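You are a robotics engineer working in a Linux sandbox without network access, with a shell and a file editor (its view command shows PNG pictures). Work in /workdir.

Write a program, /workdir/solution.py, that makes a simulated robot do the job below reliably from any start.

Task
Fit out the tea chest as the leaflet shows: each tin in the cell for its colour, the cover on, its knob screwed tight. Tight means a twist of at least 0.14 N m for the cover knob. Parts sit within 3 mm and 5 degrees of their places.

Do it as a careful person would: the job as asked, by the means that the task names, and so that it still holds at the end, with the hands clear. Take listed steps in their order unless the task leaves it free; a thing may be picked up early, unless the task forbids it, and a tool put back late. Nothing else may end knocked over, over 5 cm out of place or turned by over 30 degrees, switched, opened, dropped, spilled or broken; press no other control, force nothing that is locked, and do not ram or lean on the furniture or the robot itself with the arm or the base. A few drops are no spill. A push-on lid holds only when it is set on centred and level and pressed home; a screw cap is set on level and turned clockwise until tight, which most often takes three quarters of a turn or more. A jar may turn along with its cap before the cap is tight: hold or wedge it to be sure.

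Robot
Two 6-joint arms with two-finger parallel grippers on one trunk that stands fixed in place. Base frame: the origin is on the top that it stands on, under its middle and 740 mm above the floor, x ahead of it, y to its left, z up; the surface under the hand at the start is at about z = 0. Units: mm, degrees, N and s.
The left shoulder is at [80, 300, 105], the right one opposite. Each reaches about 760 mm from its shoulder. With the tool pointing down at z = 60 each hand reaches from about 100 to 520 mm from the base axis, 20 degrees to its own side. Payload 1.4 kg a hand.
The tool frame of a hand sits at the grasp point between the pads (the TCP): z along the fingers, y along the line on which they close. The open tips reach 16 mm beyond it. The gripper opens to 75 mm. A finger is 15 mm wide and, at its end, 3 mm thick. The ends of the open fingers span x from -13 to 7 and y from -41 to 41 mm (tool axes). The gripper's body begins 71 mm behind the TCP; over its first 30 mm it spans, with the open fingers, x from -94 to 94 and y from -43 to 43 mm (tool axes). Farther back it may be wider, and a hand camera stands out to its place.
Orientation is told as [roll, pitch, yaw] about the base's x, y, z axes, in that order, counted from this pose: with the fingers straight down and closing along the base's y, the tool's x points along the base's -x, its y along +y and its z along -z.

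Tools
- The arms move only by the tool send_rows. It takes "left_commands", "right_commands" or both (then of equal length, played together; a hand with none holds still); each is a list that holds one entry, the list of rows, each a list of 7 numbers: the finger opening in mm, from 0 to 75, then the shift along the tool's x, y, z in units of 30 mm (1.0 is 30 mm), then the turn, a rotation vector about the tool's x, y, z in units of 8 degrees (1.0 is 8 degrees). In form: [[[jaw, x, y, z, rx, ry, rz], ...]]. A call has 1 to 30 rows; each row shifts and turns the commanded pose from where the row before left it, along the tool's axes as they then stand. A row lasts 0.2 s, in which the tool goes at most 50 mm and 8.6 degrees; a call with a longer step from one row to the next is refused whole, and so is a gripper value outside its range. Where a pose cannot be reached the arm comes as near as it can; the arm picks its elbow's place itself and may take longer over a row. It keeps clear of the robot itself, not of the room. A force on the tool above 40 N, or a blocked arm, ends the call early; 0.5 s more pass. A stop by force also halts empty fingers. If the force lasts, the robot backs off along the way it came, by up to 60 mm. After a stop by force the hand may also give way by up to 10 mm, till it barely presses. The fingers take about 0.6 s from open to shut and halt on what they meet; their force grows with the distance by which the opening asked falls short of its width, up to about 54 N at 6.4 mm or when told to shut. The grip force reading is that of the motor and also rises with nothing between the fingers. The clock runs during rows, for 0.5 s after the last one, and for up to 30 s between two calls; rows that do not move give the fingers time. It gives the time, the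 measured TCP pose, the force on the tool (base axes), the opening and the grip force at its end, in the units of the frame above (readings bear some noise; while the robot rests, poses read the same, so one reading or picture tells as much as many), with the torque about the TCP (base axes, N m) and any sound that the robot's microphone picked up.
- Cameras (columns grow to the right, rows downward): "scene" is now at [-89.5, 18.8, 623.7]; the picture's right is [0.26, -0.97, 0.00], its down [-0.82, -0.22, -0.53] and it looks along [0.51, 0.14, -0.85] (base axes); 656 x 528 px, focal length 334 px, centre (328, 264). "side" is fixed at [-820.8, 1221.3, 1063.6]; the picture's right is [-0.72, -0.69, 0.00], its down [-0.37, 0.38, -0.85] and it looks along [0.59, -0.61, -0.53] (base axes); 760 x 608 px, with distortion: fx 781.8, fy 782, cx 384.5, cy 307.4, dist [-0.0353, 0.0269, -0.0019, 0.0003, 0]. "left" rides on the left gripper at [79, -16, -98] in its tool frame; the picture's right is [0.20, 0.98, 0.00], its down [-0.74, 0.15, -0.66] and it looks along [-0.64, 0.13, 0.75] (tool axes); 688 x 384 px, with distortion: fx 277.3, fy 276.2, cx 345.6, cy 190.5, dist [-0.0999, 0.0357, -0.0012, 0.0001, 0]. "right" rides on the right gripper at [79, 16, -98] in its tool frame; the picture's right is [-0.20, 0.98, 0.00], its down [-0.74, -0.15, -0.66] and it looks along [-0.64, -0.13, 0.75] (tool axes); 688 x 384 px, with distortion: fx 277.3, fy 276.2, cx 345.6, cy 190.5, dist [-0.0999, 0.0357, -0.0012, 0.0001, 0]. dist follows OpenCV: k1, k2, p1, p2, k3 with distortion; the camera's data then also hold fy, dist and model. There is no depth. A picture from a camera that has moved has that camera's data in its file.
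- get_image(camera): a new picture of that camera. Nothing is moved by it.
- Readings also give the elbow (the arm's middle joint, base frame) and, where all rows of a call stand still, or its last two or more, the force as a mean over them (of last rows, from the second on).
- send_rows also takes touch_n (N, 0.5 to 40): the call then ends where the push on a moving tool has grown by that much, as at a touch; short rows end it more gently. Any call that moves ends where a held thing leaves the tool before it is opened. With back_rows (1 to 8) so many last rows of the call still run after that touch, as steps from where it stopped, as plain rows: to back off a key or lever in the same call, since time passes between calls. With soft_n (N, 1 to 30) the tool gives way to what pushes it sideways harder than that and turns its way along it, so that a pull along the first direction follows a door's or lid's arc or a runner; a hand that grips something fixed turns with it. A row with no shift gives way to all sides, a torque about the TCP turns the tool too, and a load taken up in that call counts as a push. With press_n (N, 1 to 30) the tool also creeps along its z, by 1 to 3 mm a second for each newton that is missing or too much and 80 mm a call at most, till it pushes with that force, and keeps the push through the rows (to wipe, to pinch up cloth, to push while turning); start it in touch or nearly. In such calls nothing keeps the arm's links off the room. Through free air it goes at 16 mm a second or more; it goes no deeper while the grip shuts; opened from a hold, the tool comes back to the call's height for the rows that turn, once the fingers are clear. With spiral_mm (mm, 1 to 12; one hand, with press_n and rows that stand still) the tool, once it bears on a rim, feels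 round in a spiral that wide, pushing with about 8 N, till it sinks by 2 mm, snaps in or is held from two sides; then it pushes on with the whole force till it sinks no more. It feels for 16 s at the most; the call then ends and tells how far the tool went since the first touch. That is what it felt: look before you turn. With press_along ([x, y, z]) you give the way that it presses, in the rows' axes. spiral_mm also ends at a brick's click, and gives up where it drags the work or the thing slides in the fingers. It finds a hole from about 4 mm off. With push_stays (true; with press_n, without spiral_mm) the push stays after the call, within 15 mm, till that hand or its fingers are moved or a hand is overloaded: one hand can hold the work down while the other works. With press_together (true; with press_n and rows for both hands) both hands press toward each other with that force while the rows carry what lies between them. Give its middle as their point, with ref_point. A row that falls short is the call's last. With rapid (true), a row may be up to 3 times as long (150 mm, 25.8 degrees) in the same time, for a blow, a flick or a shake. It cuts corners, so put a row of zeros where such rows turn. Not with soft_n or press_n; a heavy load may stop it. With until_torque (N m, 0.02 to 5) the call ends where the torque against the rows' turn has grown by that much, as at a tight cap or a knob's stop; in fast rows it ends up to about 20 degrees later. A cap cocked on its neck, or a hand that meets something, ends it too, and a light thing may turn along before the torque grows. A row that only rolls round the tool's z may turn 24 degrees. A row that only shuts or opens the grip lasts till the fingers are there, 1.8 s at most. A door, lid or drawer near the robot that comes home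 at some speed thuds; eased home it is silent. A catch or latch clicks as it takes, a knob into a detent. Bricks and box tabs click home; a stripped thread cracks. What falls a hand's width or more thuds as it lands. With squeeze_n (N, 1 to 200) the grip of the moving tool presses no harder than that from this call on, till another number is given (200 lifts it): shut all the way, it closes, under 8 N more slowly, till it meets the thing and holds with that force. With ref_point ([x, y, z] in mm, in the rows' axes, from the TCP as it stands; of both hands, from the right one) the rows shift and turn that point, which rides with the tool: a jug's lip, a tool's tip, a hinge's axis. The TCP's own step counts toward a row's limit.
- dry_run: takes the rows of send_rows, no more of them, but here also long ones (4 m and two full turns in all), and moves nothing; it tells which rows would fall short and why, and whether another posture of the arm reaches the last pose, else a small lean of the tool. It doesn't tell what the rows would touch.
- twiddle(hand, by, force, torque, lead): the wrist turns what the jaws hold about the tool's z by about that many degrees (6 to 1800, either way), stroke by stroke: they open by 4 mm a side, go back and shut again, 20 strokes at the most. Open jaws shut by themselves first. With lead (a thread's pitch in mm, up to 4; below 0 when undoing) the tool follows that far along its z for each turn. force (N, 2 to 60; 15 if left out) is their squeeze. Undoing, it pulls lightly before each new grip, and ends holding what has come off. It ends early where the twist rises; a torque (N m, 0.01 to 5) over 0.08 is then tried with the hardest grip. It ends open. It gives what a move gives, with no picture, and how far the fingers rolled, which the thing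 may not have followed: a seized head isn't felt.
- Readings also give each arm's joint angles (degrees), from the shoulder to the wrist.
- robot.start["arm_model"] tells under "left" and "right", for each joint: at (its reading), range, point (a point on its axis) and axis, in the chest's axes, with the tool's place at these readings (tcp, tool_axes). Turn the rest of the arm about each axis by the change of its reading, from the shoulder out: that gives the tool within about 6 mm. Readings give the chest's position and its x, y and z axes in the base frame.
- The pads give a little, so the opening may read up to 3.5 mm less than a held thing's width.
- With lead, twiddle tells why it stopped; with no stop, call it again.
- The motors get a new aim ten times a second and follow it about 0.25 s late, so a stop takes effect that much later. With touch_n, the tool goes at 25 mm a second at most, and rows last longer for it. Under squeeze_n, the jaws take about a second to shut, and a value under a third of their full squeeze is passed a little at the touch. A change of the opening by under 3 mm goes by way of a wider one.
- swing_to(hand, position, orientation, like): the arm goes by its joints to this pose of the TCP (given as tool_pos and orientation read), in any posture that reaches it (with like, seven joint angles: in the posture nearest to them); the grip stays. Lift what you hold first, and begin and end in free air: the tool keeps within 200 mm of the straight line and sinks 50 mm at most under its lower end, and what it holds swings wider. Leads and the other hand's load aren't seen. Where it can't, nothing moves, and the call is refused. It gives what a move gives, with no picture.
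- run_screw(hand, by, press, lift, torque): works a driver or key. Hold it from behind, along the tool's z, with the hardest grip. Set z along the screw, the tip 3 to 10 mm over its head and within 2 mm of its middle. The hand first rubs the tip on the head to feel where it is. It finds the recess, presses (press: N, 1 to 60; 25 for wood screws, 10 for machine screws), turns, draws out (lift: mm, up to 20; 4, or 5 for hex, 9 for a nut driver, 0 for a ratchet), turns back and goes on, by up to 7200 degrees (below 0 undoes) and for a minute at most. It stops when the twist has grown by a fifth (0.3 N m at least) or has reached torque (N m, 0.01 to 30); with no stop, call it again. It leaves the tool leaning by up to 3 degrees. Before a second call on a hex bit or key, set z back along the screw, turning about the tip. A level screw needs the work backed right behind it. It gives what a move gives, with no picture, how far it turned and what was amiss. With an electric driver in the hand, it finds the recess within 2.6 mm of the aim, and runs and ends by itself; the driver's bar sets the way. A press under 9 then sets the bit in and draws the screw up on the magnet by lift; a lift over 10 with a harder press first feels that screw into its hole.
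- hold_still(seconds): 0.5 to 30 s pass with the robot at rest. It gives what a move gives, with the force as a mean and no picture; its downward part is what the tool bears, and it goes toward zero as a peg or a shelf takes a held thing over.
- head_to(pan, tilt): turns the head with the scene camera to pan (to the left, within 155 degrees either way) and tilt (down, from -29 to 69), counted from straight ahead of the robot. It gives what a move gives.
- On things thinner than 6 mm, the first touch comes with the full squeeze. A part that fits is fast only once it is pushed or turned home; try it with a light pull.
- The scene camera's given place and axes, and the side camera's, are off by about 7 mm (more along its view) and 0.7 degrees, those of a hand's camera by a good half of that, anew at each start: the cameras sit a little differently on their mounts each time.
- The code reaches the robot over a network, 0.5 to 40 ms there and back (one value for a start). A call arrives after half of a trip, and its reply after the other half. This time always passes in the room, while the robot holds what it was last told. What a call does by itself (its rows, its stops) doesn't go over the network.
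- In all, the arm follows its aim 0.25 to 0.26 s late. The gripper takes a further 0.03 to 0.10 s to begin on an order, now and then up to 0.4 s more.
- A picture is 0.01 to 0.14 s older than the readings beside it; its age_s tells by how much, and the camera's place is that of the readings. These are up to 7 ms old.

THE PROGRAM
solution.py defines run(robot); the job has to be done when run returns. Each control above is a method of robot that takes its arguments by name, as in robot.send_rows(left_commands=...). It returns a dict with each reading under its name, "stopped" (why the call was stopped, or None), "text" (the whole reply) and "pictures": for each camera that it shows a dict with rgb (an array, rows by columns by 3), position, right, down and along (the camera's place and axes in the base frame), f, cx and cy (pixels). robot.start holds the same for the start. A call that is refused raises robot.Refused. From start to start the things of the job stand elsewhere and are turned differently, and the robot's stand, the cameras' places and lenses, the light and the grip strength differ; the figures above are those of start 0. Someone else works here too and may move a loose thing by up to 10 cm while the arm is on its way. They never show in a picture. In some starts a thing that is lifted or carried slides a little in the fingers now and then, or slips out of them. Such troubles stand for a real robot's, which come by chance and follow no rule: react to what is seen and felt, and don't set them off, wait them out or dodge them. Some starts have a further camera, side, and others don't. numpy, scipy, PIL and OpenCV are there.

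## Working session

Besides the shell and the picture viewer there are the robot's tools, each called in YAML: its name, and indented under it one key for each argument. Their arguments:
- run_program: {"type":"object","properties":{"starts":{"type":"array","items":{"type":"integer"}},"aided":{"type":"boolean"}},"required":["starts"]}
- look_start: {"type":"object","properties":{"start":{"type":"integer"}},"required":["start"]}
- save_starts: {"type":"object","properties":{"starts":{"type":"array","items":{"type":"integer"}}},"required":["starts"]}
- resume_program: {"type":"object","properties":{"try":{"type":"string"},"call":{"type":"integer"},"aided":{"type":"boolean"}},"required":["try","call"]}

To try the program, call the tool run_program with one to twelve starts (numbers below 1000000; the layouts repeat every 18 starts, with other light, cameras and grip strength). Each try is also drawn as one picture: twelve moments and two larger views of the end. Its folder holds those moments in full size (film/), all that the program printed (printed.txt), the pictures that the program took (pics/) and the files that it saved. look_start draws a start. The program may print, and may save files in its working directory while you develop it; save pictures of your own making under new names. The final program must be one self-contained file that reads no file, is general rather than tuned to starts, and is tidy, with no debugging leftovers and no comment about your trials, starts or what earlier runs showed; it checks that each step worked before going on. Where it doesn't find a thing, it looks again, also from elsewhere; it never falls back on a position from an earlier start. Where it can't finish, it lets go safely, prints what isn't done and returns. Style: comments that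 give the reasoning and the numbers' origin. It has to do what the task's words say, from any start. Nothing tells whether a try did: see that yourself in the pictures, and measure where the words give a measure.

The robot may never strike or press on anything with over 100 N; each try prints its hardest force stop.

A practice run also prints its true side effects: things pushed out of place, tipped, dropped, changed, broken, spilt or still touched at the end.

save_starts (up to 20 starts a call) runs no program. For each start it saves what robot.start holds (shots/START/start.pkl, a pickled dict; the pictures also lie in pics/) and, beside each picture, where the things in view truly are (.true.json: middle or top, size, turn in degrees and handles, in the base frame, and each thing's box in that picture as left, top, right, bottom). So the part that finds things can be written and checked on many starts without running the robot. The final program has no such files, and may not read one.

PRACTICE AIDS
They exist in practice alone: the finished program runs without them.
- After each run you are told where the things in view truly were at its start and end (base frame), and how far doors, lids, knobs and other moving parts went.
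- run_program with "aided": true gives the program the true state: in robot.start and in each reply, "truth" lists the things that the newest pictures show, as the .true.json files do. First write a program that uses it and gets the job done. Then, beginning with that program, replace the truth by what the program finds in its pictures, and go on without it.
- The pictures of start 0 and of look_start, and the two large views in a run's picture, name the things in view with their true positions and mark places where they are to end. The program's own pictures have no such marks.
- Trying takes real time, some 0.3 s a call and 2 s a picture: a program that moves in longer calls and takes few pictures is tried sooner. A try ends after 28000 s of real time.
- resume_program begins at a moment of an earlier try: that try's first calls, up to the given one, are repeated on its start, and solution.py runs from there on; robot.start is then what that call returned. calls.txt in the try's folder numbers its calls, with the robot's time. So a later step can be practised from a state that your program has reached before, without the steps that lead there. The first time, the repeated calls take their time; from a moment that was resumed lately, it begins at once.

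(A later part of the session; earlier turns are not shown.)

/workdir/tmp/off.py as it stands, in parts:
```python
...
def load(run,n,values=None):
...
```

```bash
cd /workdir && cat src/40_things.py src/42_hand.py src/45_dev.py
```

```text
# ---------------------------------------------------------------- the things
# Sizes are the parts' own, measured in calibrated pictures. A colour is given as ranges of
# hue, saturation and value in a balanced picture, in which the worktop has the value 0.65.

BOARD_TOP = 8.0
FLOOR, RIM = 10.0, 50.0  # of the chest, over its foot
PITCH = 56.0             # from cell to cell


def within(values, low, high, soft):
    """1 inside a range, fading to 0 over a soft border."""
    return np.clip(1 + np.minimum(values - low, high - values) / soft, 0, 1)


def colour_match(hsv, colour):
    hues, saturations, values = colour
    match = within(hsv[..., 1], *saturations, 0.12) * within(np.log(hsv[..., 2] + 1e-3), *np.log(values), 0.35)
    if hues:
        off = (hsv[..., 0] - np.mean(hues) + 180) % 360 - 180
        match = match * within(np.abs(off), 0, np.ptp(hues) / 2, 3 + np.ptp(hues) / 4)
    return match.astype(np.float32)


class Thing:
    """Something with a pose (None while that is unknown), a shape and a look."""

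    solids = ()
    colour = None
    probes = None   # points that should show in that colour
    distinct = 0.7  # how firmly an outline must have another colour outside
    DOUBT = np.array([3, 3, 1, 0.7, 0.7, 2])  # of a pose that a search gives
    ENOUGH = 0.5    # the merit from which a fit is believed

    def __init__(self, name, pose=None, solids=None):
        self.name, self.pose = name, pose
        if solids:
            self.solids = solids

    @property
    def opaque(self):
        return self.solids

    @property
    def place(self):
        return self.pose[:3, 3]

    def distance(self, points):
        local = carry(inverse(self.pose), points)
        return np.min([solid.distance(local) for solid in self.solids], 0)

    def hides(self, eye, points, grow):
        back = inverse(self.pose)
        eye, points = carry(back, eye), carry(back, points)
        return np.any([solid.hides(eye, points, grow) for solid in self.opaque
                       if solid.distance(eye) > 10], 0)  # a camera doesn't see its own housing

    def skin(self):
        return np.vstack([solid.skin() for solid in self.solids])

    def marks(self, eye):
        return np.vstack([box_marks(solid, eye) for solid in self.solids])

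    def facing_marks(self, eye):
        """The marks that the thing itself doesn't hide from an eye."""
        rows = self.marks(eye)
        for solid in self.opaque:
            rows = rows[~solid.hides(eye, rows[:, :3], -0.4)]
        return rows

    def likeness(self, view, colour=None):
        """For each pixel, how much it looks like this thing, from 0 to 1."""
        colour = colour or self.colour
        if colour not in view.matches:
            view.matches[colour] = colour_match(view.hsv, colour)
        return view.matches[colour]

    def probe(self, view, points):
        return sample(self.likeness(view), view.project(points))

    def turn_between(self, a, b):
        """The angle between two poses; half a turn about z makes no difference."""
        return min(length(change_between(a, nudged(b, [0, 0, 0, 0, 0, half]))[3:]) for half in (0, 180))

    def is_near(self, a, b, shift, turn):
        return length(a[:3, 3] - b[:3, 3]) < shift and self.turn_between(a, b) < turn


# The teas and their colours in the leaflet's order, which is that of the chest's cells.
TEAS = {"breakfast": ((2, 15), (0.5, 1), (0.15, 1.2)), "ginger": ((22, 33), (0.62, 1), (0.25, 1.3)),
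        "lemon": ((40, 54), (0.45, 1), (0.2, 1.3)), "mint": ((80, 140), (0.24, 1), (0.08, 0.9)),
        "jasmine": (None, (0, 0.18), (0.3, 1.4)), "earl grey": ((200, 228), (0.35, 1), (0.1, 1)),
        "berry": ((262, 305), (0.25, 1), (0.08, 0.9)), "assam": (None, (0, 0.35), (0.01, 0.22))}


class Chest(Thing):
    """Its origin is the middle of its foot; x points to the back row, y to the red end."""

    solids = (Solid((0, 0, 5), (72, 128, 5)),
              *[Solid((58.5 * s, 0, 30), (4.5, 119, 20)) for s in (1, -1)],
              *[Solid((0, 114.5 * s, 30), (63, 4.5, 20)) for s in (1, -1)])
    # Its edges are rounded, so it shows about a millimetre less at top and foot.
    opaque = tuple(Solid(solid.middle, solid.half - Z) for solid in solids)
    colour = ((15, 35), (0.28, 0.9), (0.04, 0.55))
    probes = dots = np.array([[PITCH * row, PITCH * (1.5 - cell), FLOOR]
                              for row in (0.5, -0.5) for cell in range(4)])
    DOT_RADIUS = 15.7

    def rests(self):
        return [frame(axes=spin(yaw * Z)) for yaw in range(-30, 31, 5)]

    def probe(self, view, points):
        pixels = view.project(points)
        return np.stack([sample(self.likeness(view, colour), pixels[..., cell, :])
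                         for cell, colour in enumerate(TEAS.values())], -1)

    def marks(self, eye):
        rows = [ring_marks(dot, self.DOT_RADIUS, LIGHT_INSIDE, 20) for dot in self.dots]
        walls = box_marks(Solid((0, 0, 30), (62.9, 118.9, 19.1)), eye)
        # Where the walls stand before the plinth, wood meets wood and shows no edge.
        walls = walls[~self.solids[0].hides(eye, eye + 3 * (walls[:, :3] - eye), 1.5)]
        return np.vstack(rows + [walls, box_marks(self.opaque[0], eye)])


class Divider(Thing):
    """Its origin is its middle; x runs along it, z is up when it stands in the chest."""

    colour = ((28, 42), (0.22, 0.62), (0.2, 1.0))
    HALF_HEIGHT = 19.0

    def __init__(self, slot):
        """Slot 0 runs along the chest, slots 1 to 3 across it."""
        self.half = 57.5 if slot else 113.5
        super().__init__("short divider %d" % slot if slot else "long divider",
                         solids=[Solid((0, 0, 0), (self.half, 2, self.HALF_HEIGHT))])
        self.home = (frame((0, PITCH * (2 - slot), FLOOR + self.HALF_HEIGHT)) if slot
                     else frame((FLOOR + self.HALF_HEIGHT) * Z, spin(90 * Z)))
        self.probes = np.linspace((-self.half + 4, 0, 12), (self.half - 4, 0, 12), 8)

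    def rests(self):
        return [frame(self.HALF_HEIGHT * Z, spin(yaw * Z)) for yaw in range(0, 180, 5)]

    def marks(self, eye):
        return box_marks(self.solids[0], eye, gap=3.0)


class Turned(Thing):
    """A round thing. Its origin is its middle; z points to its top."""

    profile = ()
    slants = (0, 90, 180)  # of its axis, in the ways that it can rest

    def skin(self):
        return np.vstack([radius * circle(12) + z * Z for radius, z in self.profile])

    def resting(self, slant, yaw):
        """Its pose on level ground at the origin."""
        angle = math.radians(slant)
        height = (np.array(self.profile) @ [math.sin(angle), -math.cos(angle)]).max()
        return frame(height * Z, spin(yaw * Z) @ spin(slant * Y))

    def rests(self):
        return [self.resting(slant, yaw) for slant in self.slants
                for yaw in range(0, 360, 20 if slant % 180 else 360)]

    def turn_between(self, a, b):
        return angle_between(a[:3, 2], b[:3, 2])


class Tin(Turned):
    solids = (Solid((0, 0, 0), (24, 24, 35), is_round=True),)
    opaque = (Solid((0, 0, 0), (23.5, 23.5, 34), is_round=True),)
    profile = ((22.6, -35), (23.9, -33.7), (23.9, 33.8), (22.7, 35))
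    probes = np.vstack([16 * circle(3, z, z + 360) + z * Z for z in (-27, 0, 27)])

    def __init__(self, tea):
        super().__init__(tea + " tin")
        self.colour, self.home = TEAS[tea], frame(Chest.dots[list(TEAS).index(tea)] + 35 * Z)
        if tea == "jasmine":
            self.distinct = 0.0  # white on white

    def marks(self, eye):
        """Its outline, the ring printed on its lid, and the gold band."""
        return np.vstack([turned_marks(self.profile, eye, 3.5), ring_marks(35 * Z, 19.5, ANY_LINE, 30),
                          ring_marks(20.8 * Z, 23.9, ANY_LINE, 36)])


class Knob(Turned):
    solids = (Solid((0, 0, 7), (15, 15, 9), is_round=True), Solid((0, 0, -9), (9, 9, 7), is_round=True))
    opaque = (Solid((0, 0, 7.5), (15, 15, 3.5), is_round=True),)
    profile = ((9, -16), (9, -14), (7, -4), (15, 4), (15, 11.5), (11.5, 16))
    colour = ((16, 32), (0.25, 0.75), (0.08, 0.7))
    probes = np.vstack([10 * circle(5) + 8 * Z, -8 * Z])

    def marks(self, eye):
        return turned_marks(self.profile, eye, 2.0)


class Cover(Thing):
    """Its origin is the middle of its open underside; its axes are the chest's."""

    solids = (Solid((0, 0, 39.5), (67.5, 123.5, 39.5)), Solid((0, 0, 87), (8, 8, 8), is_round=True))
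    opaque = (Solid((0, 0, 81), (15, 15, 1.5), is_round=True),)
    colour = ((34, 50), (0.45, 1), (0.2, 1.2))  # of the brass plate under the stud
    probes = 10 * circle(6) + 82 * Z
    PLATE = ((16, 79.1), (16, 81.6), (15, 82.6))
    STUD_TOP = 95.0
    # The brown edging round its foot is all that shows clearly of the clear box.
    EDGING = (*[Solid((65.8 * s, 0, 2.6), (1.9, 120, 1.95)) for s in (1, -1)],
              *[Solid((0, 121.7 * s, 2.6), (64, 1.9, 1.95)) for s in (1, -1)])

    def rests(self):
        return [frame(axes=spin(yaw * Z)) for yaw in range(0, 180, 4)]

    def marks(self, eye):
        rows = [box_marks(strip, eye, DARK_INSIDE, 8.0) for strip in self.EDGING]
        lengthwise = [row[np.abs(row[:, 3:6]) @ strip.half > 10] for row, strip in zip(rows, self.EDGING)]
        return np.vstack([turned_marks(self.PLATE, eye, 2.0)] + lengthwise)
@functools.cache
def hand_shape(side, opening):
    """The hand's solids, and points on its skin, in the tool's axes."""
    # A finger is a wedge. At each of these z it spans x from..to and is so thick.
    sections = ((TIP, -8, 6, 3), (-14, -33, 7, 7), (-41, -62, 8, 18), (-53, -97, 8, 23), (-73, -97, 8, 23))
    solids, skin = [], []
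    for finger in (1, -1):
        rings = np.array([[(x, finger * (opening / 2 + y), z)
                           for x, y in ((far, 0), (near, 0), (near, thick), (far, thick / 2),
                                        (far / 2, thick))] for z, far, near, thick in sections])
        for ring, following, count in zip(rings, rings[1:], (5, 3, 2, 1)):
            solids.append(Hull(np.vstack([ring, following])))
            skin += list(np.linspace(ring, following, count, endpoint=False))
    body = [Solid((-45, 0, -86), (52, 44, 15)),
            Solid((-44, 0, -135), (33, 33, 35), is_round=True),  # the grip's motor
            Solid((86, -17 * side, -99), (18, 18, 16)),          # the camera
            Solid((30, -10 * side, -111), (40, 10, 10))]         # its stalk
    return solids + body, np.vstack(skin + [solid.skin(37) for solid in body])


class Hand(Thing):
    """The gripper; its pose is the tool's."""

    # The fingers' outline as the hand's own camera sees it, y counted outward from the pad:
    # two corners along the pad's far edge, then three along the finger's back.
    OUTLINES = {1: ((-7.6, 0, 15.7), (-40.9, 0, -30), (7.2, 1.55, 14.1), (7.8, 6.0, -13.8), (8.7, 18.4, -46.2)),
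                -1: ((-9.6, 0, 14.8), (-34.0, 0, -30), (7.85, 2.05, 13.1), (7.9, 6.9, -14.2), (8.0, 19.9, -45.6))}
    colour = (None, (0, 1), (0.001, 0.4))

    def __init__(self, side, opening, pose):
        solids, self.points = hand_shape(side, round(opening))
        super().__init__("hand", pose, solids)
        self.side, self.opening = side, opening

    def facing_marks(self, eye):
        rows = []
        for finger, corners in self.OUTLINES.items():
            out = finger * self.side
            corners = (np.array(corners) + self.opening / 2 * Y) * [1, out, 1]
            for first, way in ((0, -out), (2, out), (3, out)):
                a, b = corners[first:first + 2]
                rows.append(line_marks(a + 0.06 * (b - a), b - 0.06 * (b - a), way * Y, DARK_INSIDE, 3.0))
        return np.vstack(rows)


def rod(name, a, b, radius):
    """A cylinder from one point to another."""
    way = unit(b - a)
    across = unit(np.cross(way, [0.1, 1, 0.01]))
    pose = frame((a + b) / 2, np.array([across, np.cross(way, across), way]).T)
    return Thing(name, pose, [Solid((0, 0, 0), (radius, radius, length(b - a) / 2), is_round=True)])
import pickle, time, os
np.set_printoptions(precision=2, suppress=True, linewidth=200)
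DEV = dict(n=0, sketch=False, dir='.', clock=0, calls=0)


def note(*a):
    with open(DEV['dir'] + '/log.txt', 'a') as f:
        print('[%d %.0f]' % (DEV['calls'], DEV['clock']), *a, file=f)


def drawn(fit, view, s=2):
    im = cv2.resize((np.clip(view.rgb[..., ::-1] * 1.2, 0, 1) ** .8 * 255).astype(np.uint8), None, fx=s, fy=s, interpolation=cv2.INTER_CUBIC)
    t = Trace(view, fit.thing, fit.pose, fit.others, 4)
    if len(t.kinds):
        o, sc, _ = t.peaks(1.2)
        for p, a, b in zip(t.pixels, o, sc):
            cv2.circle(im, tuple(int(v) for v in ((p + .5) * s - .5) * 16), 16, (0, 255, 0) if abs(a) < 1.2 and b > .4 else (0, 0, 255), -1, cv2.LINE_AA, 4)
    cv2.putText(im, '%s n%d %.2f' % (fit.thing.name, fit.count, fit.share), (5, im.shape[0] - 8), 0, .8, (0, 255, 255), 2)
    return im


def sketch(fit):
    if DEV['sketch']:
        DEV['n'] += 1
        cv2.imwrite('%s/f%03d_%03d_%s.jpg' % (DEV['dir'], DEV['calls'], DEV['n'], fit.thing.name.replace(' ', '')), drawn(fit, fit.views[-1]), [cv2.IMWRITE_JPEG_QUALITY, 85])


PLAIN = ('stopped', 'text', 'clock', 'truth', 'pictures', 'chest position', 'chest axes', 'head pan, tilt', 'taken')


class Watched:
    def __init__(self, robot):
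        self.robot, self.start, self.Refused = robot, robot.start, robot.Refused
        DEV['truth'] = robot.start.get('truth')
        DEV['t0'] = time.time()

    def __getattr__(self, name):
        def call(**kw):
            DEV['calls'] += 1
            reply = getattr(self.robot, name)(**kw)
            DEV['truth'] = reply.get('truth') or DEV['truth']
            DEV['clock'] = reply.get('clock', DEV['clock'])
            odd = {k: v for k, v in reply.items() if k not in PLAIN and not k.startswith(('left_', 'right_')) and 'allow a turn' not in k}
            if odd or reply['stopped']:
                note('REPLY', name, reply['stopped'], odd)
            return reply
        return call


def heard(arm):
    with open('moves.txt', 'a') as f:
        print(DEV['calls'], arm.name[0], 'at', arm.tool[:3, 3].round(1), 'q', arm.joints.round(0), 'lag', arm.aim - arm.joints, 'F', arm.force.round(1), 'M', arm.moment, 'w', arm.opening, file=f)


def keep(arm, view, picture):
    pickle.dump(dict(picture={k: v for k, v in picture.items() if k != 'rgb'}, pose=view.pose, truth=DEV['truth'], arms=[(a.side, a.joints, a.opening, a.calibration.values) for a in DEV['job'].arms], **(dict(tool=arm.tool, side=arm.side, opening=arm.opening, joints=arm.joints, lean=arm.lean, values=arm.calibration.values) if arm else {})), open('v%03d.pkl' % DEV['calls'], 'wb'))


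def truth(name):
    return [(t['centre'], t['yaw'], t['tilt'], t['foot_top_z']) for t in DEV['truth'] or [] if name in t['name']]


class Saver(pickle.Pickler):
    def persistent_id(self, obj):
        if isinstance(obj, Watched):
            return ('robot',)
        if isinstance(obj, View):
            return ('view',)
        if isinstance(obj, type) and globals().get(obj.__name__) is obj:
            return ('class', obj.__name__)


def checkpoint(job, label):
    with open('ck_%d_%s.pk' % (DEV['calls'], label.replace(' ', '')), 'wb') as f:
        Saver(f).dump((job, DEV['calls']))
    note('CHECKPOINT', label, 'real %.0f cpu %.0f' % (time.time() - DEV['t0'], time.process_time()))


def restored(robot, data):
    import io, base64, zlib

    class Loader(pickle.Unpickler):
        def persistent_load(self, key):
            return robot if key[0] == 'robot' else None if key[0] == 'view' else globals()[key[1]]
    job, DEV['calls'] = Loader(io.BytesIO(zlib.decompress(base64.b64decode(data)) if isinstance(data, str) else data)).load()
    DEV['job'] = job
    return job


SAVED = None
```

```bash
cd /workdir && cat src/50_arm.py
```

```text
# ---------------------------------------------------------------- one arm


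class Setback(Exception):
    """A step didn't go as planned. The job looks again and tries anew."""


class Calibration:
    """Where the tool and its camera truly are for given joint readings.

    The unknowns, in order: the joints' zeros, the pose of the arm's foot, the pose of the
    camera on the hand, and how far four of the joints sag (degrees per N m). Their sigmas
    follow the robot's description; the usual sag and the gears' play are measured ones.
    """

    USUAL = np.r_[np.zeros(18), 0.05, 0.07, 0.35, 0.85]
    SIGMA = np.r_[[2.2] * 6, 22, 16, 5, 0.8, 0.8, 1.5, 2.5, 2.5, 3.5, [0.3] * 3, 0.04, 0.12, 0.2, 0.3]
    PLAY = np.array([0.15, 0.05, 0.03, 0.05, 0.07, 0.08])

    def __init__(self, side):
        self.side = side
        self.values = self.USUAL.copy()
        self.sightings = []  # (posture, the chest's pose, that pose as the camera saw it, weight)
        self.fingers = []    # (the hand's pose as its camera saw it, weight)

    def mount(self):
        return nudged(camera_mount(self.side), self.values[12:18])

    def foot(self):
        stated = frame(shoulder(self.side))
        return nudged(stated, self.values[6:12]) @ inverse(stated)

    def sag(self, joints):
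        return np.r_[0, self.values[18:], 0] * weight_torques(*links(self.side, joints))

    def tool(self, joints, lean=0.0):
        """lean tells, from -1 to 1, which way each joint last turned."""
        true = joints + self.values[:6] + self.sag(joints) - self.PLAY * lean
        return self.foot() @ tool_pose(self.side, true)

    def joints(self, pose):
        """The readings at which the tool truly has this pose; None beyond reach."""
        true = joints_for(self.side, inverse(self.foot()) @ pose)
        if leeway(true) < -10:
            return None
        return true - self.values[:6] - self.sag(true - self.values[:6])

    @staticmethod
    def weight(spread, floor):
        return np.linalg.cholesky(np.linalg.inv(spread + np.diag(np.square(floor)))).T

    def misses(self):
        mount = self.mount()
        return np.array([weight @ change_between(chest, self.tool(*posture) @ mount @ seen)
                         for posture, chest, seen, weight in self.sightings])

    def see_fingers(self, view, opening):
        hand = Hand(self.side, opening, None)
        fit = Fit(hand, [view], inverse(camera_mount(self.side)), [4, 4, 4, 0.6, 0.6, 0.6])
        note('fingers', opening, change_between(inverse(camera_mount(self.side)), fit.pose), fit.count, '%.2f' % fit.share, np.sqrt(np.diag(fit.spread)))  #DEV
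        if fit.share > 0.5:
            self.fingers.append((fit.pose, self.weight(fit.spread, [0.8, 0.4, 0.8, 0.1, 0.1, 0.1])))

    def solve(self):
        def residuals(values):
            self.values = values
            fingers = [weight @ change_between(np.eye(4), self.mount() @ seen) / len(self.fingers) ** 0.5
                       for seen, weight in self.fingers]
            return np.r_[self.misses().ravel(), np.ravel(fingers), (values - self.USUAL) / self.SIGMA]

        self.values = least_squares(residuals, self.values, x_scale=self.SIGMA, loss="soft_l1",
                                    f_scale=2.5, max_nfev=6).x


class Arm:
    """Moves one arm and knows its state. All poses are true ones.

    The joints are springs with friction, and the hand gives way by about 5 mm a newton
    sideways and 2 mm a newton upward. So a light push is made by aiming a little beyond
    what is touched, and the readings tell whether the hand got through.
    """

    def __init__(self, robot, name):
        self.robot, self.name = robot, name
        self.side = 1 if name == "left" else -1
        self.calibration = Calibration(self.side)
        self.joints, self.lean = None, np.zeros(6)
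        self.load, self.grip = None, None  # what is held, and its pose in the tool's axes
        self.read(robot.start)
        self.aim = self.joints     # what the motors were last told; rows count from there
        self.wanted = self.joints  # the same without the lead that friction needs
        self.sense = np.zeros(6)   # which way each joint is being led, from -1 to 1
        # How far each joint trails its aim, turning up and turning down; learnt on the way.
        self.drag = np.array([[0.3, 0.65, 0.6, 0.35, 0.4, 0.4], [0.3, 0.7, 0.55, 0.35, 0.4, 0.4]])
        self.jaw = self.opening

    def read(self, reply):
        joints = np.delete(reply[self.name + "_joint angles"], 2)  # the third joint is a dummy
        # The angles come rounded to 0.1 degree; the tool's place, good to 0.1 mm, refines them.
        lever = levers(self.side, joints)
        miss = reply[self.name + "_tool_pos"] - tool_pose(self.side, joints)[:3, 3]
        joints = joints + lever.T @ np.linalg.solve(lever @ lever.T + (0.12 / 0.03) ** 2 * np.eye(3), miss)
        if self.joints is not None:
            moved = np.where(np.abs(joints - self.joints) > 0.11, joints - self.joints, 0)
            self.lean = np.clip(self.lean + moved / Calibration.PLAY, -1, 1)
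        self.joints = joints
        self.opening = reply[self.name + "_gripper_width"]
        self.force = np.array(reply.get(self.name + "_mean force", reply[self.name + "_ft_force"]))
        self.moment = np.array(reply[self.name + "_moment"])
        if self.load:
            self.load.pose = self.tool @ self.grip
        self.reply = reply  #DEV

    @property
    def tool(self):
        return self.calibration.tool(self.joints, self.lean)

    def view(self):
        picture = self.robot.get_image(camera=self.name)["pictures"][self.name]
        view = View(picture, self.tool @ self.calibration.mount())
        view.screens = [Hand(self.side, self.opening, self.tool)]
        keep(self, view, picture)  #DEV
        return view

    def reach(self, pose):
        joints = self.calibration.joints(pose)
        if leeway(joints) < 0:
            raise Setback("a pose is beyond the %s arm's reach" % self.name)
        return joints

    def play(self, aims):
        """Sends joint aims as rows, split where a step is more than a row may take."""
        steps = []
        for aim in aims:
            last = steps[-1] if steps else self.aim
            change = change_between(tool_pose(self.side, last), tool_pose(self.side, aim))
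            count = 1 + int(max(length(change[:3]) / 48, length(change[3:]) / 8.4))
            steps += list(np.linspace(last, aim, count + 1)[1:])
        for first in range(0, len(steps), 30):
            part = steps[first:first + 30]
            poses = [tool_pose(self.side, aim) for aim in (self.aim, *part)]
            rows = [[float(self.jaw), *(change_between(a, b) / [30, 30, 30, 8, 8, 8]).tolist()]
                    for a, b in zip(poses, poses[1:])]
            reply = self.robot.send_rows(**{self.name + "_commands": [rows]})
            self.read(reply)
            self.aim = part[-1]
            heard(self)  #DEV
            if reply["stopped"] or any("short" in key for key in reply):
                self.aim = self.wanted = self.joints  # rows now count from where the arm stands
                raise Setback("the %s arm %s" % (self.name, reply["stopped"] or "fell short"))

    def follow(self, postures):
        """Goes through postures, one a row, leading each joint by as much as it trails."""
        aims = []
        for posture in postures:
            self.sense = np.clip(self.sense + (posture - self.wanted) / 0.1, -1, 1)
            self.wanted = posture
            lead = self.sense * np.where(self.sense > 0, *self.drag)
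            aims.append(np.clip(posture + lead, LOWEST, HIGHEST))
        self.play(aims)

    def move(self, postures, speed):
        """Moves through free air, straight in joint space, at a speed in mm/s."""
        corners = np.array([self.joints, *postures])
        fine = np.vstack([np.linspace(a, b, 4, endpoint=False) for a, b in zip(corners, corners[1:])]
                         + [corners[-1]])
        poses = [tool_pose(self.side, joints) for joints in fine]
        steps = np.array([change_between(a, b) for a, b in zip(poses, poses[1:])])
        # A row lasts 0.2 s and may turn by 8.6 degrees. The first and last go at half pace.
        rows = np.maximum(length(steps[:, :3]) / (0.2 * speed), length(steps[:, 3:]) / min(7.5, speed / 12))
        clock = np.r_[0, np.cumsum(rows + 1e-9)]
        pace = np.ones(math.ceil(clock[-1] + min(1.0, clock[-1] / 2)))
        pace[[0, -1]] = 0.5
        times = np.cumsum(pace) / pace.sum() * clock[-1]
        self.wanted = self.joints
        self.follow(np.array([np.interp(times, clock, column) for column in fine.T]).T)
        turned = (np.abs(self.sense) == 1) & (np.abs(corners[-1] - corners[0]) > 0.12)
        trail = np.clip((self.aim - self.joints) * self.sense, -0.3, 1.6)
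        for drag, sense in zip(self.drag, (1, -1)):
            drag += 0.4 * (trail - drag) * (turned & (self.sense == sense))

    def line(self, start, end, count):
        change = change_between(start, end)
        return [self.reach(nudged(start, change * (k + 1) / count)) for k in range(count)]

    def glide(self, pose, speed=60):
        """Moves the tool along a straight line through free air."""
        start = self.tool
        self.move(self.line(start, pose, 1 + int(length(pose[:3, 3] - start[:3, 3]) / 12)), speed)

    def push(self, poses, rows):
        """Aims through poses, in so many rows each, whatever holds the hand back."""
        poses = [self.calibration.tool(self.wanted), *poses]
        self.follow([joints for a, b in zip(poses, poses[1:]) for joints in self.line(a, b, rows)])

    def settle(self, pose, point, slack, speed=60):
        """Brings a point (in the tool's axes) to within a slack of where a pose has it,
        seen from above. Shoulder and elbow only move in jumps, so the last trims are left
        to the first joint and the wrist."""
        self.glide(pose, speed)
        for _ in range(8):
            tool = self.tool
            miss = carry(pose, point) - carry(tool, point)
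            turn = spin_of(pose[:3, :3] @ tool[:3, :3].T)
            if abs(miss[2]) > 1.5 * slack + 0.5 or length(miss) > 5:
                self.glide(pose)
            elif length(miss[:2]) > slack or abs(turn[2]) > 0.4 * slack:
                axes = links(self.side, self.joints)[1]
                at = carry(tool_pose(self.side, self.joints), point)
                effect = np.vstack([levers(self.side, self.joints, at), 2 * axes[:, 2]]) * [1, 0, 0, 1, 0, 1]
                trim = np.linalg.solve(effect.T @ effect + 0.1 * np.eye(6), effect.T @ np.r_[miss[:2], 2 * turn[2]])
                self.move([self.joints + trim], speed)
            else:
                break
        note('settled', _, miss, turn)  #DEV

    def set_jaw(self, opening):
        self.jaw = opening
        self.play([self.aim] * 2)

    def body(self):
        """The arm as things, to hide others or to stand in their way."""
        points = carry(self.calibration.foot(), links(self.side, self.joints + self.calibration.values[:6])[0])
        spans = [(points[0] * [1, 1, 0], points[0] + 40 * Z, 52)]
        for a, b, radius in ((1, 2, 50), (2, 3, 50), (3, 4, 48)):
            over = 35 * unit(points[b] - points[a])
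            spans.append((points[a] - over, points[b] + over, radius))
        plate = Thing("arm's plate", frame(spans[0][0]), [Solid((0, 0, 0), (38, 102, 4))])
        return [plate, *[rod("arm", *span) for span in spans], Hand(self.side, self.opening, self.tool)]

    def clearances(self, postures, obstacles, opening=None, cargo=None):
        """For each posture, the least distance from the arm, its hand and a cargo (points in
        the tool's axes) to the obstacles."""
        skin = hand_shape(self.side, round(self.opening if opening is None else opening))[1]
        if cargo is not None:
            skin = np.vstack([skin, cargo])
        foot, points = self.calibration.foot(), []
        for posture in postures:
            axles, _, tool = links(self.side, posture + self.calibration.values[:6] + self.calibration.sag(posture))
            points.append(np.vstack([np.linspace(axles[1], axles[2], 7)[3:6],
                                     np.linspace(axles[2], axles[3], 7), axles[4], carry(tool, skin)]))
        points, radii = carry(foot, np.array(points)), np.r_[[48.0] * 11, np.zeros(len(skin))]
        return np.min([(thing.distance(points) - radii).min(1) for thing in obstacles], 0)

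    def lifted(self, joints, height):
        """A posture with the hand higher. Pointing straight down, the tool can't rise far,
        so it leans outward, and draws in, by as much as it must."""
        tool = self.calibration.tool(joints)
        pivot = carry(tool, self.grip[:3, 3] if self.load else TIP * Z)
        outward = unit((pivot - shoulder(self.side)) * [1, 1, 0])
        for inward, lean in itertools.product((0, 0.3, 0.8), range(0, 45, 4)):
            moved = frame(pivot + height * (Z - inward * outward), spin(lean * np.cross(outward, Z)))
            higher = self.calibration.joints(moved @ frame(-pivot) @ tool)
            if leeway(higher) > 2:
                return higher
        return joints

    def route(self, goal, obstacles):
        """The lowest way to a posture that keeps 22 mm from all obstacles, or, near its
        ends, nearly as much as these have. None if there is no such way."""
        start, cargo = self.joints, carry(self.grip, self.load.skin()) if self.load else None

        def ways():
            yield [goal]
            for height in (30, 60, 100, 170):
                high_start, high_goal = self.lifted(start, height), self.lifted(goal, height)
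                yield [high_start, goal]
                yield [high_goal, goal]
                yield [high_start, high_goal, goal]
            for height in (100, 40):  # drawn in, the arm gets past tall things
                drawn_in = [np.r_[end[0], REST[1:5], end[5]] for end in (start, goal)]
                yield [self.lifted(start, height), *drawn_in, self.lifted(goal, height), goal]

        for way in ways():
            corners = [start, *way]
            postures = np.vstack([np.linspace(a, b, 2 + int(np.abs((b - a) * SWEEP).max() / 25))
                                  for a, b in zip(corners, corners[1:])])
            gaps = self.clearances(postures, obstacles, max(self.opening, self.jaw), cargo)
            tips = np.array([tool_pose(self.side, posture)[:3, 3] for posture in postures])
            needed = np.min([0.7 * gaps[end] - 1 - abs(min(gaps[end], 0))
                             + 0.3 * np.maximum(length((tips - tips[end]) * [1, 1, 0.2]) - 20, 0)
                             for end in (0, -1)], 0)
            if (gaps >= np.minimum(22, needed)).all():
                return way
        return None
```

```bash
cd /workdir && cat src/60_bench.py tmp/e1.py tmp/d1.py tmp/off.py tmp/fake.py tmp/lay.py
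```

```text
# ---------------------------------------------------------------- the workplace


class Bench:
    """What is known of the workplace, and how the arms get about and look around in it."""

    def __init__(self, robot):
        self.robot = robot
        self.arms = [Arm(robot, "left"), Arm(robot, "right")]
        self.chest, self.cover, self.knob = Chest("tea chest"), Cover("cover"), Knob("knob")
        self.dividers = [Divider(slot) for slot in range(4)]
        self.tins = [Tin(tea) for tea in TEAS]
        self.parts = [*self.dividers, *self.tins, self.cover, self.knob]  # in the leaflet's order
        head = np.array(robot.start["pictures"]["scene"]["position"])
        self.mast = [rod("mast", 0 * Z, 75 * Z, 48), rod("mast", 60 * Z, head - [45, 0, 110], 26),
                     rod("mast", head - [45, 0, 130], head + [-20, 0, 60], 50)]
        self.fixtures = [Thing("worktop", frame(), [Solid((0, 0, -50), (2000, 2000, 50))]), *self.mast]
        self.board = self.leaflet = self.spots = None
        self.racks = []
        # While something hasn't been found, it may be anywhere, and as high as the cover's stud.
        self.unseen = [Thing("unseen", frame(), [Solid((0, 0, 0), (2000, 2000, 100))])]

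    def place_fixtures(self):
        """The board lies under the chest, the leaflet leans behind it, and walls stand
        behind and to the right of the worktop."""
        kit = frame(self.chest.place * [1, 1, 0], self.chest.pose[:3, :3])
        self.board = Thing("board", kit, [Solid((25, 0, 0), (160, 430, BOARD_TOP))])
        self.leaflet = Thing("leaflet", nudged(kit, [196, 0, 0, 0, 30, 0]), [Solid((20, 0, 160), (20, 190, 160))])
        walls = Thing("walls", kit, [Solid((0, -720, 0), (2000, 100, 2000)), Solid((490, 0, 0), (100, 2000, 2000))])
        self.fixtures += [self.board, self.leaflet, walls]
        self.spots = self.grounded(carry(kit, np.mgrid[-360:370:4, -585:600:4, 0:1].reshape(3, -1).T))

    def grounded(self, points):
        """The points of the worktop or the board that lie under some points."""
        flat = points * [1.0, 1, 0]
        return flat + BOARD_TOP * Z * (self.board.distance(flat) < 0)[..., None]

    def things(self, *left_out):
        return [thing for thing in (self.chest, *self.parts, *self.racks)
                if thing.pose is not None and thing not in left_out]

    def other(self, arm):
        return self.arms[arm is self.arms[0]]

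    def obstacles(self, arm, *left_out):
        """All that may be in an arm's way, but for the other arm, which can give way."""
        return self.things(arm.load, *left_out) + self.fixtures + self.unseen + arm.body()[:2]

    # ------------------------------------------------------------ getting about

    def travel(self, arm, joints):
        other, obstacles = self.other(arm), self.obstacles(arm)
        speed = 150 if arm.load else 220
        way = arm.route(joints, obstacles + other.body())
        for swing in (0, -25, -50):
            if way and arm.clearances([joints], other.body())[0] > 70:
                break
            aside = REST + [swing, 0, 0, 0, 0, 0]
            if other.clearances([aside], self.fixtures)[0] > 20:
                other.move(other.route(aside, self.obstacles(other) + arm.body()) or [other.joints], 220)
                way = arm.route(joints, obstacles + other.body())
        if not way:
            raise Setback("there is no free way for the %s arm" % arm.name)
        arm.move(way, speed)

    def rest(self, arm):
        if np.abs(arm.joints - REST)[1:].max() > 3:
            self.travel(arm, REST)

    def vantages(self, arm, target, distances, count):
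        """Free postures, chosen at random, from which the hand's camera sees a point just
        past the fingertips."""
        dice, mount, found = np.random.default_rng(1), arm.calibration.mount(), []
        outward = heading(target - shoulder(arm.side))
        for _ in range(count):
            axes = (spin(outward * Z) @ spin([dice.uniform(-40, 40), dice.uniform(-50, 5), 0])
                    @ spin(dice.uniform(-115, 115) * Z) @ TOOL_DOWN)
            sight = axes @ mount[:3, :3] @ unit([dice.uniform(-0.3, 0.3), -0.3, 1])
            eye = target - sight * dice.uniform(*distances)
            if sight[2] < -0.6:
                joints = arm.calibration.joints(frame(eye - axes @ mount[:3, 3], axes))
                if leeway(joints) > 6:
                    found.append(joints)
        if not found:
            return np.empty((0, 6))
        cargo = carry(arm.grip, arm.load.skin()) if arm.load else None
        return np.array(found)[arm.clearances(found, self.obstacles(arm), cargo=cargo) > 40]

    # ------------------------------------------------------------ looking

    def hand_view(self, arm):
        view = arm.view()
        view.screens += [*self.other(arm).body(), *arm.body()[:2], *self.mast, self.leaflet]
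        return view

    def scene_views(self):
        for pan in (0, 40, -40):
            self.robot.head_to(pan=pan, tilt=58)
            self.robot.hold_still(seconds=0.5)  # a picture is older than its camera's pose
            picture = self.robot.get_image(camera="scene")["pictures"]["scene"]
            view = View(picture)
            view.screens = [*self.arms[0].body(), *self.arms[1].body(), *self.mast[:2]]
            keep(None, view, picture)  #DEV
            yield view

    def close_views(self, target, arm=None, distances=(200, 300), count=3):
        """Hand views of a point from postures far apart, the nearest unhindered one first."""
        arms = [arm] if arm else sorted(self.arms, key=lambda one: length(target - shoulder(one.side)))
        for arm in arms:
            postures = self.vantages(arm, target, distances, 250)
            if len(postures):
                break
        else:
            return
        mount = arm.calibration.mount()
        around = target + 22 * circle(6)
        screens = [thing for thing in self.things() if thing.distance(target) > 5] + self.mast
        hidden = np.array([np.any([thing.hides((arm.calibration.tool(joints) @ mount)[:3, 3], around, 0)
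                                   | np.zeros(6, bool) for thing in screens], 0).sum() for joints in postures])
        cost = 40 * hidden + np.abs(postures - arm.joints).max(1)
        for _ in range(count):
            joints = postures[cost.argmin()]
            cost = cost + 200 * np.exp(-length(postures - joints) / 60)
            self.travel(arm, joints)
            yield self.hand_view(arm)

    def spot(self, part, view, near=None):
        """Searches a view for a part, everywhere or around a point."""
        others = self.things(part)
        places = self.spots if near is None else self.spots[length(self.spots - near) < 170]
        places = places[view.shows(places + 25 * Z)]
        if len(places) == 0:
            return False
        fits = [Fit(part, [view], guess, part.DOUBT, others)
                for guess in guesses_for(part, view, places, [*others, *view.screens])]
        note('spot', part.name, [(f.pose[:3, 3].round(), round(angle_between(f.pose[:3, 2], Z)), round(f.merit, 2)) for f in fits])  #DEV
        fits = [fit for fit in fits if fit.merit > part.ENOUGH]
        if fits:
            part.pose = max(fits, key=lambda fit: fit.merit).pose
        return bool(fits)

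    def views_all_round(self):
        for arm in self.arms:
            self.rest(arm)
        yield from self.scene_views()
        for y in (-450, -250, 0, 250, 450):
            for x in (-200, 120):
                yield from self.close_views(carry(self.board.pose, [x, y, 30]), distances=(260, 380), count=1)

    def find(self, parts):
        """Looks from more and more places until all the parts are found."""
        for view in self.views_all_round():
            # The plainest colours come last, when all else that looks like them is known.
            for part in sorted(parts, key=lambda one: (one is self.knob, one.colour[0] is None)):
                if part.pose is None:
                    self.spot(part, view)
            if all(part.pose is not None for part in parts):
                return True
        return False

    def find_chest(self):
        places = np.mgrid[150:560:5, -500:500:5, BOARD_TOP:BOARD_TOP + 1].reshape(3, -1).T
        for swing in (0, 25):  # the second time with the hands elsewhere
            for arm in self.arms:
                arm.move([arm.lifted(arm.joints, 60), REST + [swing, 0, 0, 0, 0, 0]], 220)
            for view in self.scene_views():
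                for guess in guesses_for(self.chest, view, places, []):
                    fit = Fit(self.chest, [view], guess, [5, 5, 8, 1, 1, 3])
                    note('chest', fit.pose[:3, 3], fit.merit, fit.exposed)  #DEV
                    if fit.merit > 0.4 and fit.exposed > 0.5:
                        # Its height is known, and tells how far along the line of sight it is.
                        middle = view.on_level(view.project(carry(fit.pose, 20 * Z)), BOARD_TOP + 20)[0]
                        self.chest.pose = frame(middle - 20 * Z, spin(heading(fit.pose[:3, 0]) * Z))
                        return self.place_fixtures()
        raise Setback("the tea chest is nowhere to be seen")

    # ------------------------------------------------------------ calibrating

    def sight_chest(self, arm, view):
        """Notes how a view shows the chest, for the arm's calibration."""
        known, guess = len(arm.calibration.sightings), self.chest.pose
        if known < 3:  # the error may still be more than from dot to dot
            places = self.spots[length(self.spots - self.chest.place) < 90]
            guess = (guesses_for(self.chest, view, places, []) + [guess])[0]
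        fit = Fit(self.chest, [view], guess, np.array([12, 12, 10, 2.5, 2.5, 3]) / (1 + known / 4))
        fit = Fit(self.chest, [view], fit.pose, [3, 3, 3, 1, 1, 1])
        note('sight', arm.name, change_between(self.chest.pose, fit.pose), fit.count, '%.2f' % fit.share)  #DEV
        if fit.count < 90 or fit.share < 0.7:
            return False
        weight = Calibration.weight(fit.spread, [0.3] * 3 + [0.06] * 3)
        arm.calibration.sightings.append(
            ((arm.joints, arm.lean), self.chest.pose, inverse(view.pose) @ fit.pose, weight))
        return True

    def calibrate(self, arm):
        """Looks at the chest from postures as unlike each other as can be, and fits the
        arm's errors to what it sees of the chest and of its own fingers."""
        self.rest(self.other(arm))
        postures = self.vantages(arm, self.chest.place + 20 * Z, (220, 350), 900)
        # The first view, made with all errors still in, is the one nearest to the rest posture.
        chosen = [postures[length(postures - REST).argmin()]]
        while len(chosen) < 10:
            apart = np.min([length((postures - one) / postures.std(0)) for one in chosen], 0)
            chosen.append(postures[apart.argmax()])
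        while chosen:
            chosen.sort(key=lambda joints: -np.abs(joints - arm.joints).max())
            self.travel(arm, chosen.pop())
            arm.play([arm.aim])  # lets the joints come to rest
            view = self.hand_view(arm)
            if self.sight_chest(arm, view):
                view.pose, view.screens = np.eye(4), []
                arm.calibration.see_fingers(view, arm.opening)
                arm.calibration.solve()
        misses = arm.calibration.misses()
        note('calibrated', arm.name, arm.calibration.values, 'misses', np.sqrt((misses ** 2).mean(1)))  #DEV

    def survey(self):
        self.find_chest()
        for arm in self.arms[::-1]:
            self.calibrate(arm)
        # All places count from the chest as the scene camera saw it, a few cm off at worst.
        # The arms' feet show by how much, and the mast stands between them.
        for piece in self.mast:
            piece.pose[:2, 3] += np.mean([arm.calibration.values[6:8] for arm in self.arms], 0)
        self.find(self.parts)
        self.unseen = []
def run(robot):
    robot = Watched(robot)
    job = DEV['job'] = Bench(robot)
    job.survey()
    for p in job.parts:
        note(p.name, None if p.pose is None else (p.place - job.chest.place * [1, 1, 0], p.pose[:3, 2], heading(p.pose[:3, 0])))
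    checkpoint(job, 'cal')
from off import *
from fake import Fake
os.system('rm -f log.txt')
for s,y0 in((4,15),):
    run='006_start%d'%s;n=numbers(run)[2]
    job=Bench(Fake(s));v=load(run,n);v.screens+=job.mast[:2]
    for a in job.arms: a.move=lambda *x:0;a.joints=REST
    job.scene_views=job.views_all_round=lambda:[v]
    t=time.time();job.find_chest();print(job.find(job.parts),time.time()-t)
    job.travel=job.hand_view=lambda *a:print(a[1:]);list(job.close_views(job.tins[0].place));print(time.time()-t)
from lib import *
import glob
from sheet import sheet
from lay import layout
class A(Arm):
    def __init__(s,side,joints,opening,values):
        s.side,s.joints,s.opening,s.lean=side,joints,opening,np.zeros(6);s.calibration=Calibration(side);s.calibration.values=values
def load(run,n,values=None):
    run=glob.glob('/workdir/runs/%s*'%run)[0]
    d=pickle.load(open('%s/v%03d.pkl'%(run,n),'rb'));N=sorted(int(f.split('/v')[-1][:-4]) for f in glob.glob(run+'/v*.pkl'));f=sorted(glob.glob(run+'/pics/*.png'),key=lambda f:int(f.split('/')[-1].split('_')[0]))[N.index(n)-len(N)]
    d['picture']['rgb']=cv2.imread(f)[...,::-1].copy()
    arms=[A(*a) for a in d['arms']]
    if values and 'side' in d:
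        c=Calibration(d['side']);c.values=values[d['side']];d['tool']=c.tool(d['joints'],d['lean']);d['pose']=d['tool']@c.mount()
    v=View(d['picture'],d['pose']);v.d=d;v.arms=arms;v.n=n
    v.screens=[Hand(d['side'],d['opening'],d['tool'])]+arms[d['side']>0].body() if 'side' in d else arms[0].body()+arms[1].body()
    return v
def numbers(run): return sorted(int(f.split('/v')[-1][:-4]) for f in glob.glob('/workdir/runs/%s*/v*.pkl'%run))
def img(v,s=2,g=.6): return cv2.resize((np.clip(v.rgb[...,::-1]*1.2,0,1)**g*255).astype(np.uint8),None,fx=s,fy=s,interpolation=cv2.INTER_CUBIC)
def dots(im,v,P,s=2,c=(0,255,0),r=1):
    for p in v.project(P): cv2.circle(im,tuple(int(x) for x in np.clip(((p+.5)*s-.5)*16,-1e6,1e6)),int(16*r),c,-1,cv2.LINE_AA,4)
def rect(v,o,a,b,ra,rb,s=4,grid=10,g=.5):
    A_,B_=np.meshgrid(np.arange(ra[0],ra[1],1/s),np.arange(rb[0],rb[1],1/s))
    im=sample(img(v,4,g),(v.project(o+A_[...,None]*a+B_[...,None]*b)+.5)*4-.5).copy()
    for x in range(-200,200,grid):
        for y in range(-200,200,grid):
            cv2.circle(im,(int((x-ra[0])*s),int((y-rb[0])*s)),2 if x==0 or y==0 else 1,(0,0,255) if x%(5*grid)==0 or y%(5*grid)==0 else (0,200,0),-1)
    return im
from lib import *
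class Fake:
    Refused=Exception
    def __init__(s,n): s.start=pickle.load(open('/workdir/shots/%d/start.pkl'%n,'rb'))
import json,glob,pickle
Y0=[215,115,-185,215,15,15,115,15,-85,-85,15,-35,65,115,15,15,115,15]
def layout(s):
    T={}
    for f in glob.glob(f'/workdir/shots/{s}/pics/*.true.json'):
        d=json.load(open(f))
        for t in d['things']:
            T[(t['name'],tuple(t['centre']))]=t
    return list(T.values())
if __name__=='__main__':
  for s in range(18):
    L=layout(s);y0=Y0[s]
    o=[]
    for nm in 'breakfast ginger lemon mint jasmine earl berry assam'.split()+['chest cover','cover knob']:
        t=[t for t in L if t['name'].startswith(nm)]
        if not t: o.append('?');continue
        t=t[0];c=t['centre'];o.append('%d,%d%s'%(c[0],c[1],('/t%d'%t['tilt'] if t['tilt'] else '')+('/y%d'%t['yaw'] if t['tilt']>45 or nm=='chest cover' else '')))
    print(s,'y0=%d'%y0,' | '.join(o))
```

```bash
cd /workdir/tmp && python3 lay.py; ls ../runs; python3 - <<'E'
import json
d=json.load(open('/workdir/shots/4/pics/000_scene.true.json'))
print(d.keys())
for t in d['things']: print(json.dumps(t)[:420])
E
```

```text
0 y0=215 126,46 | 184,146/t14 | 103,-155 | 367,40 | 443,-28 | 246,-280 | 294,-55 | 206,0 | 443,507/y-90 | 119,503
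1 y0=115 450,-247 | 185,255/t15 | 364,-136 | 182,-133/t13 | 150,-319/t90/y-82 | 364,-377 | 286,-241 | 620,-171 | 443,407/y-90 | 218,53
2 y0=-185 427,-544 | 215,-332 | 153,-605/t90/y88 | 315,-571 | 515,-482 | 155,-512/t90/y89 | 257,-413 | 415,-453 | 443,107/y-90 | 86,-91
3 y0=215 337,-200 | 336,-12 | 216,-55 | 310,-106 | 138,28 | 482,15 | 518,-138 | 171,272 | 449,578/y105 | 352,387
4 y0=15 252,-454 | 248,-205 | 262,-359 | 73,-116 | 174,-160 | 491,-151 | 466,-349 | 353,-267 | 443,307/y-90 | 159,-116
5 y0=15 372,-159 | 211,-121 | 116,-191 | 256,-260 | 268,-469/t90/y-176 | 481,-293 | 156,-290 | 453,-366 | 519,369/y-35 | 132,262/t180/y150
6 y0=115 522,-164 | 229,-236 | 131,-139 | 181,-23/t12 | 420,-113 | 257,-341/t11 | 392,-341 | 457,-238 | 478,471/t3/y-93 | 324,515
7 y0=15 353,-386 | 374,-164 | 299,-180 | 454,-171 | 454,-336 | 179,-145/t12 | 65,-70 | 138,-377 | 443,307/y-90 | 115,28
8 y0=-85 156,-296 | 461,-277 | 352,-374 | 368,-567/t90/y-180 | 182,-94/t13 | 567,-400/t90/y-93 | 445,-487 | 122,-195 | 534,248/t3/y4 | 205,108
9 y0=-85 368,-411 | 211,-111 | 244,-284 | 340,-331 | 260,-555 | 448,-280 | 231,-476 | 127,-141 | 462,291/y72 | 251,314
10 y0=15 306,-356 | 356,-274 | 550,-278/t11 | 384,-493 | 478,-195 | 470,-280 | 131,-67 | 428,-345 | 443,307/y-90 | 191,229
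11 y0=-35 436,-403 | 466,-267 | 210,-82 | 61,-138 | 154,-163/t90/y93 | 376,-227 | 340,-402 | 207,-482/t15 | 458,318/y-89 | 231,138
12 y0=65 435,-279 | 269,-341 | 571,-242 | 244,-254 | 452,-426 | 480,-92 | 353,-329 | 404,-133 | 443,357/y-90 | 131,3
13 y0=115 135,-193 | 110,88 | 465,-216 | 482,-59 | 180,-24/t12 | 102,-1 | 548,-141/t11 | 429,-141 | 514,479/t3/y43 | 174,60
14 y0=15 329,-492 | 183,-285/t13 | 543,-273/t13 | 270,-303 | 365,-241 | 451,-346 | 278,-210 | 163,-177 | 468,403/y108 | 238,218
15 y0=15 75,-139 | 153,-11/t90/y90 | 316,-262 | 418,-462/t90/y177 | 140,-123 | 477,-163 | 513,-289 | 263,-164 | 443,307/y-90 | 210,109
16 y0=115 243,-367 | 91,-100 | 357,-150 | 185,-125/t15 | 379,-265 | 261,-241 | 150,-4/t90/y84 | 341,-379 | 502,444/y161 | 75,143
17 y0=15 177,-313/t11 | 266,-327 | 347,-356 | 332,-480 | 128,-89 | 440,-200 | 213,-438/t12 | 482,-277 | 500,340/y-177 | 414,211
002_start4
003_start4
003_start7
004_start4
005_start4
006_start0
006_start4
007_start4
008_start4
009_start4
dict_keys(['time_s', 'things'])
{"name": "long divider", "centre": [478.0, 15.0, 27.0], "size": [227.0, 4.0, 38.0], "yaw": -90.0, "tilt": 0, "foot_top_z": [8.0, 46.0], "box": [271, 216, 352, 228]}
{"name": "short divider", "centre": [248.0, 315.0, 27.0], "size": [115.0, 4.0, 38.0], "yaw": -90.0, "tilt": 0, "foot_top_z": [8.0, 46.0], "box": [159, 293, 214, 304]}
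{"name": "short divider", "centre": [293.0, 315.0, 27.0], "size": [115.0, 4.0, 38.0], "yaw": -90.0, "tilt": 0, "foot_top_z": [8.0, 46.0], "box": [164, 277, 217, 288]}
{"name": "short divider", "centre": [338.0, 315.0, 27.0], "size": [115.0, 4.0, 38.0], "yaw": -90.0, "tilt": 0, "foot_top_z": [8.0, 46.0], "box": [169, 262, 220, 273]}
{"name": "breakfast tea tin", "centre": [252.0, -454.0, 35.0], "size": [48.0, 48.0, 70.0], "yaw": 116.0, "tilt": 0, "foot_top_z": [0.0, 70.0]}
{"name": "ginger tea tin", "centre": [248.0, -205.0, 43.0], "size": [48.0, 48.0, 70.0], "yaw": -147.0, "tilt": 0, "foot_top_z": [8.0, 78.0], "box": [393, 269, 419, 301]}
{"name": "lemon tea tin", "centre": [262.0, -359.0, 43.0], "size": [48.0, 48.0, 70.0], "yaw": -37.0, "tilt": 0, "foot_top_z": [8.0, 78.0], "box": [452, 262, 482, 293]}
{"name": "mint tea tin", "centre": [73.0, -116.0, 35.0], "size": [48.0, 48.0, 70.0], "yaw": -175.0, "tilt": 0, "foot_top_z": [0.0, 70.0], "box": [366, 347, 394, 379]}
{"name": "jasmine tea tin", "centre": [174.0, -160.0, 35.0], "size": [48.0, 48.0, 70.0], "yaw": -28.0, "tilt": 0, "foot_top_z": [0.0, 70.0], "box": [379, 300, 406, 332]}
{"name": "earl grey tea tin", "centre": [491.0, -151.0, 43.0], "size": [48.0, 48.0, 70.0], "yaw": 75.0, "tilt": 0, "foot_top_z": [8.0, 78.0], "box": [360, 198, 380, 227]}
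{"name": "berry tea tin", "centre": [466.0, -349.0, 43.0], "size": [48.0, 48.0, 70.0], "yaw": 16.0, "tilt": 0, "foot_top_z": [8.0, 78.0], "box": [428, 202, 449, 231]}
{"name": "assam tea tin", "centre": [353.0, -267.0, 43.0], "size": [48.0, 48.0, 70.0], "yaw": -106.0, "tilt": 0, "foot_top_z": [8.0, 78.0], "box": [409, 234, 434, 264]}
{"name": "chest cover", "centre": [443.0, 307.0, 56.0], "size": [247.0, 135.0, 95.0], "yaw": -90.0, "tilt": 0, "foot_top_z": [8.0, 103.0], "box": [143, 201, 255, 261]}
{"name": "cover knob", "centre": [159.0, -116.0, 16.0], "size": [30.0, 30.0, 32.0], "yaw": 15.0, "tilt": 0, "foot_top_z": [0.0, 32.0], "box": [366, 319, 379, 334]}
{"name": "prep board", "centre": [363.0, 15.0, 11.0], "size": [860.0, 320.0, 22.0], "yaw": -90.0, "tilt": 0, "foot_top_z": [0.0, 22.0], "box": [144, 211, 478, 322]}
{"name": "tea chest", "centre": [338.0, 15.0, 33.0], "size": [256.0, 144.0, 50.0], "yaw": -90.0, "tilt": 0, "foot_top_z": [8.0, 58.0], "box": [262, 234, 365, 292]}
```

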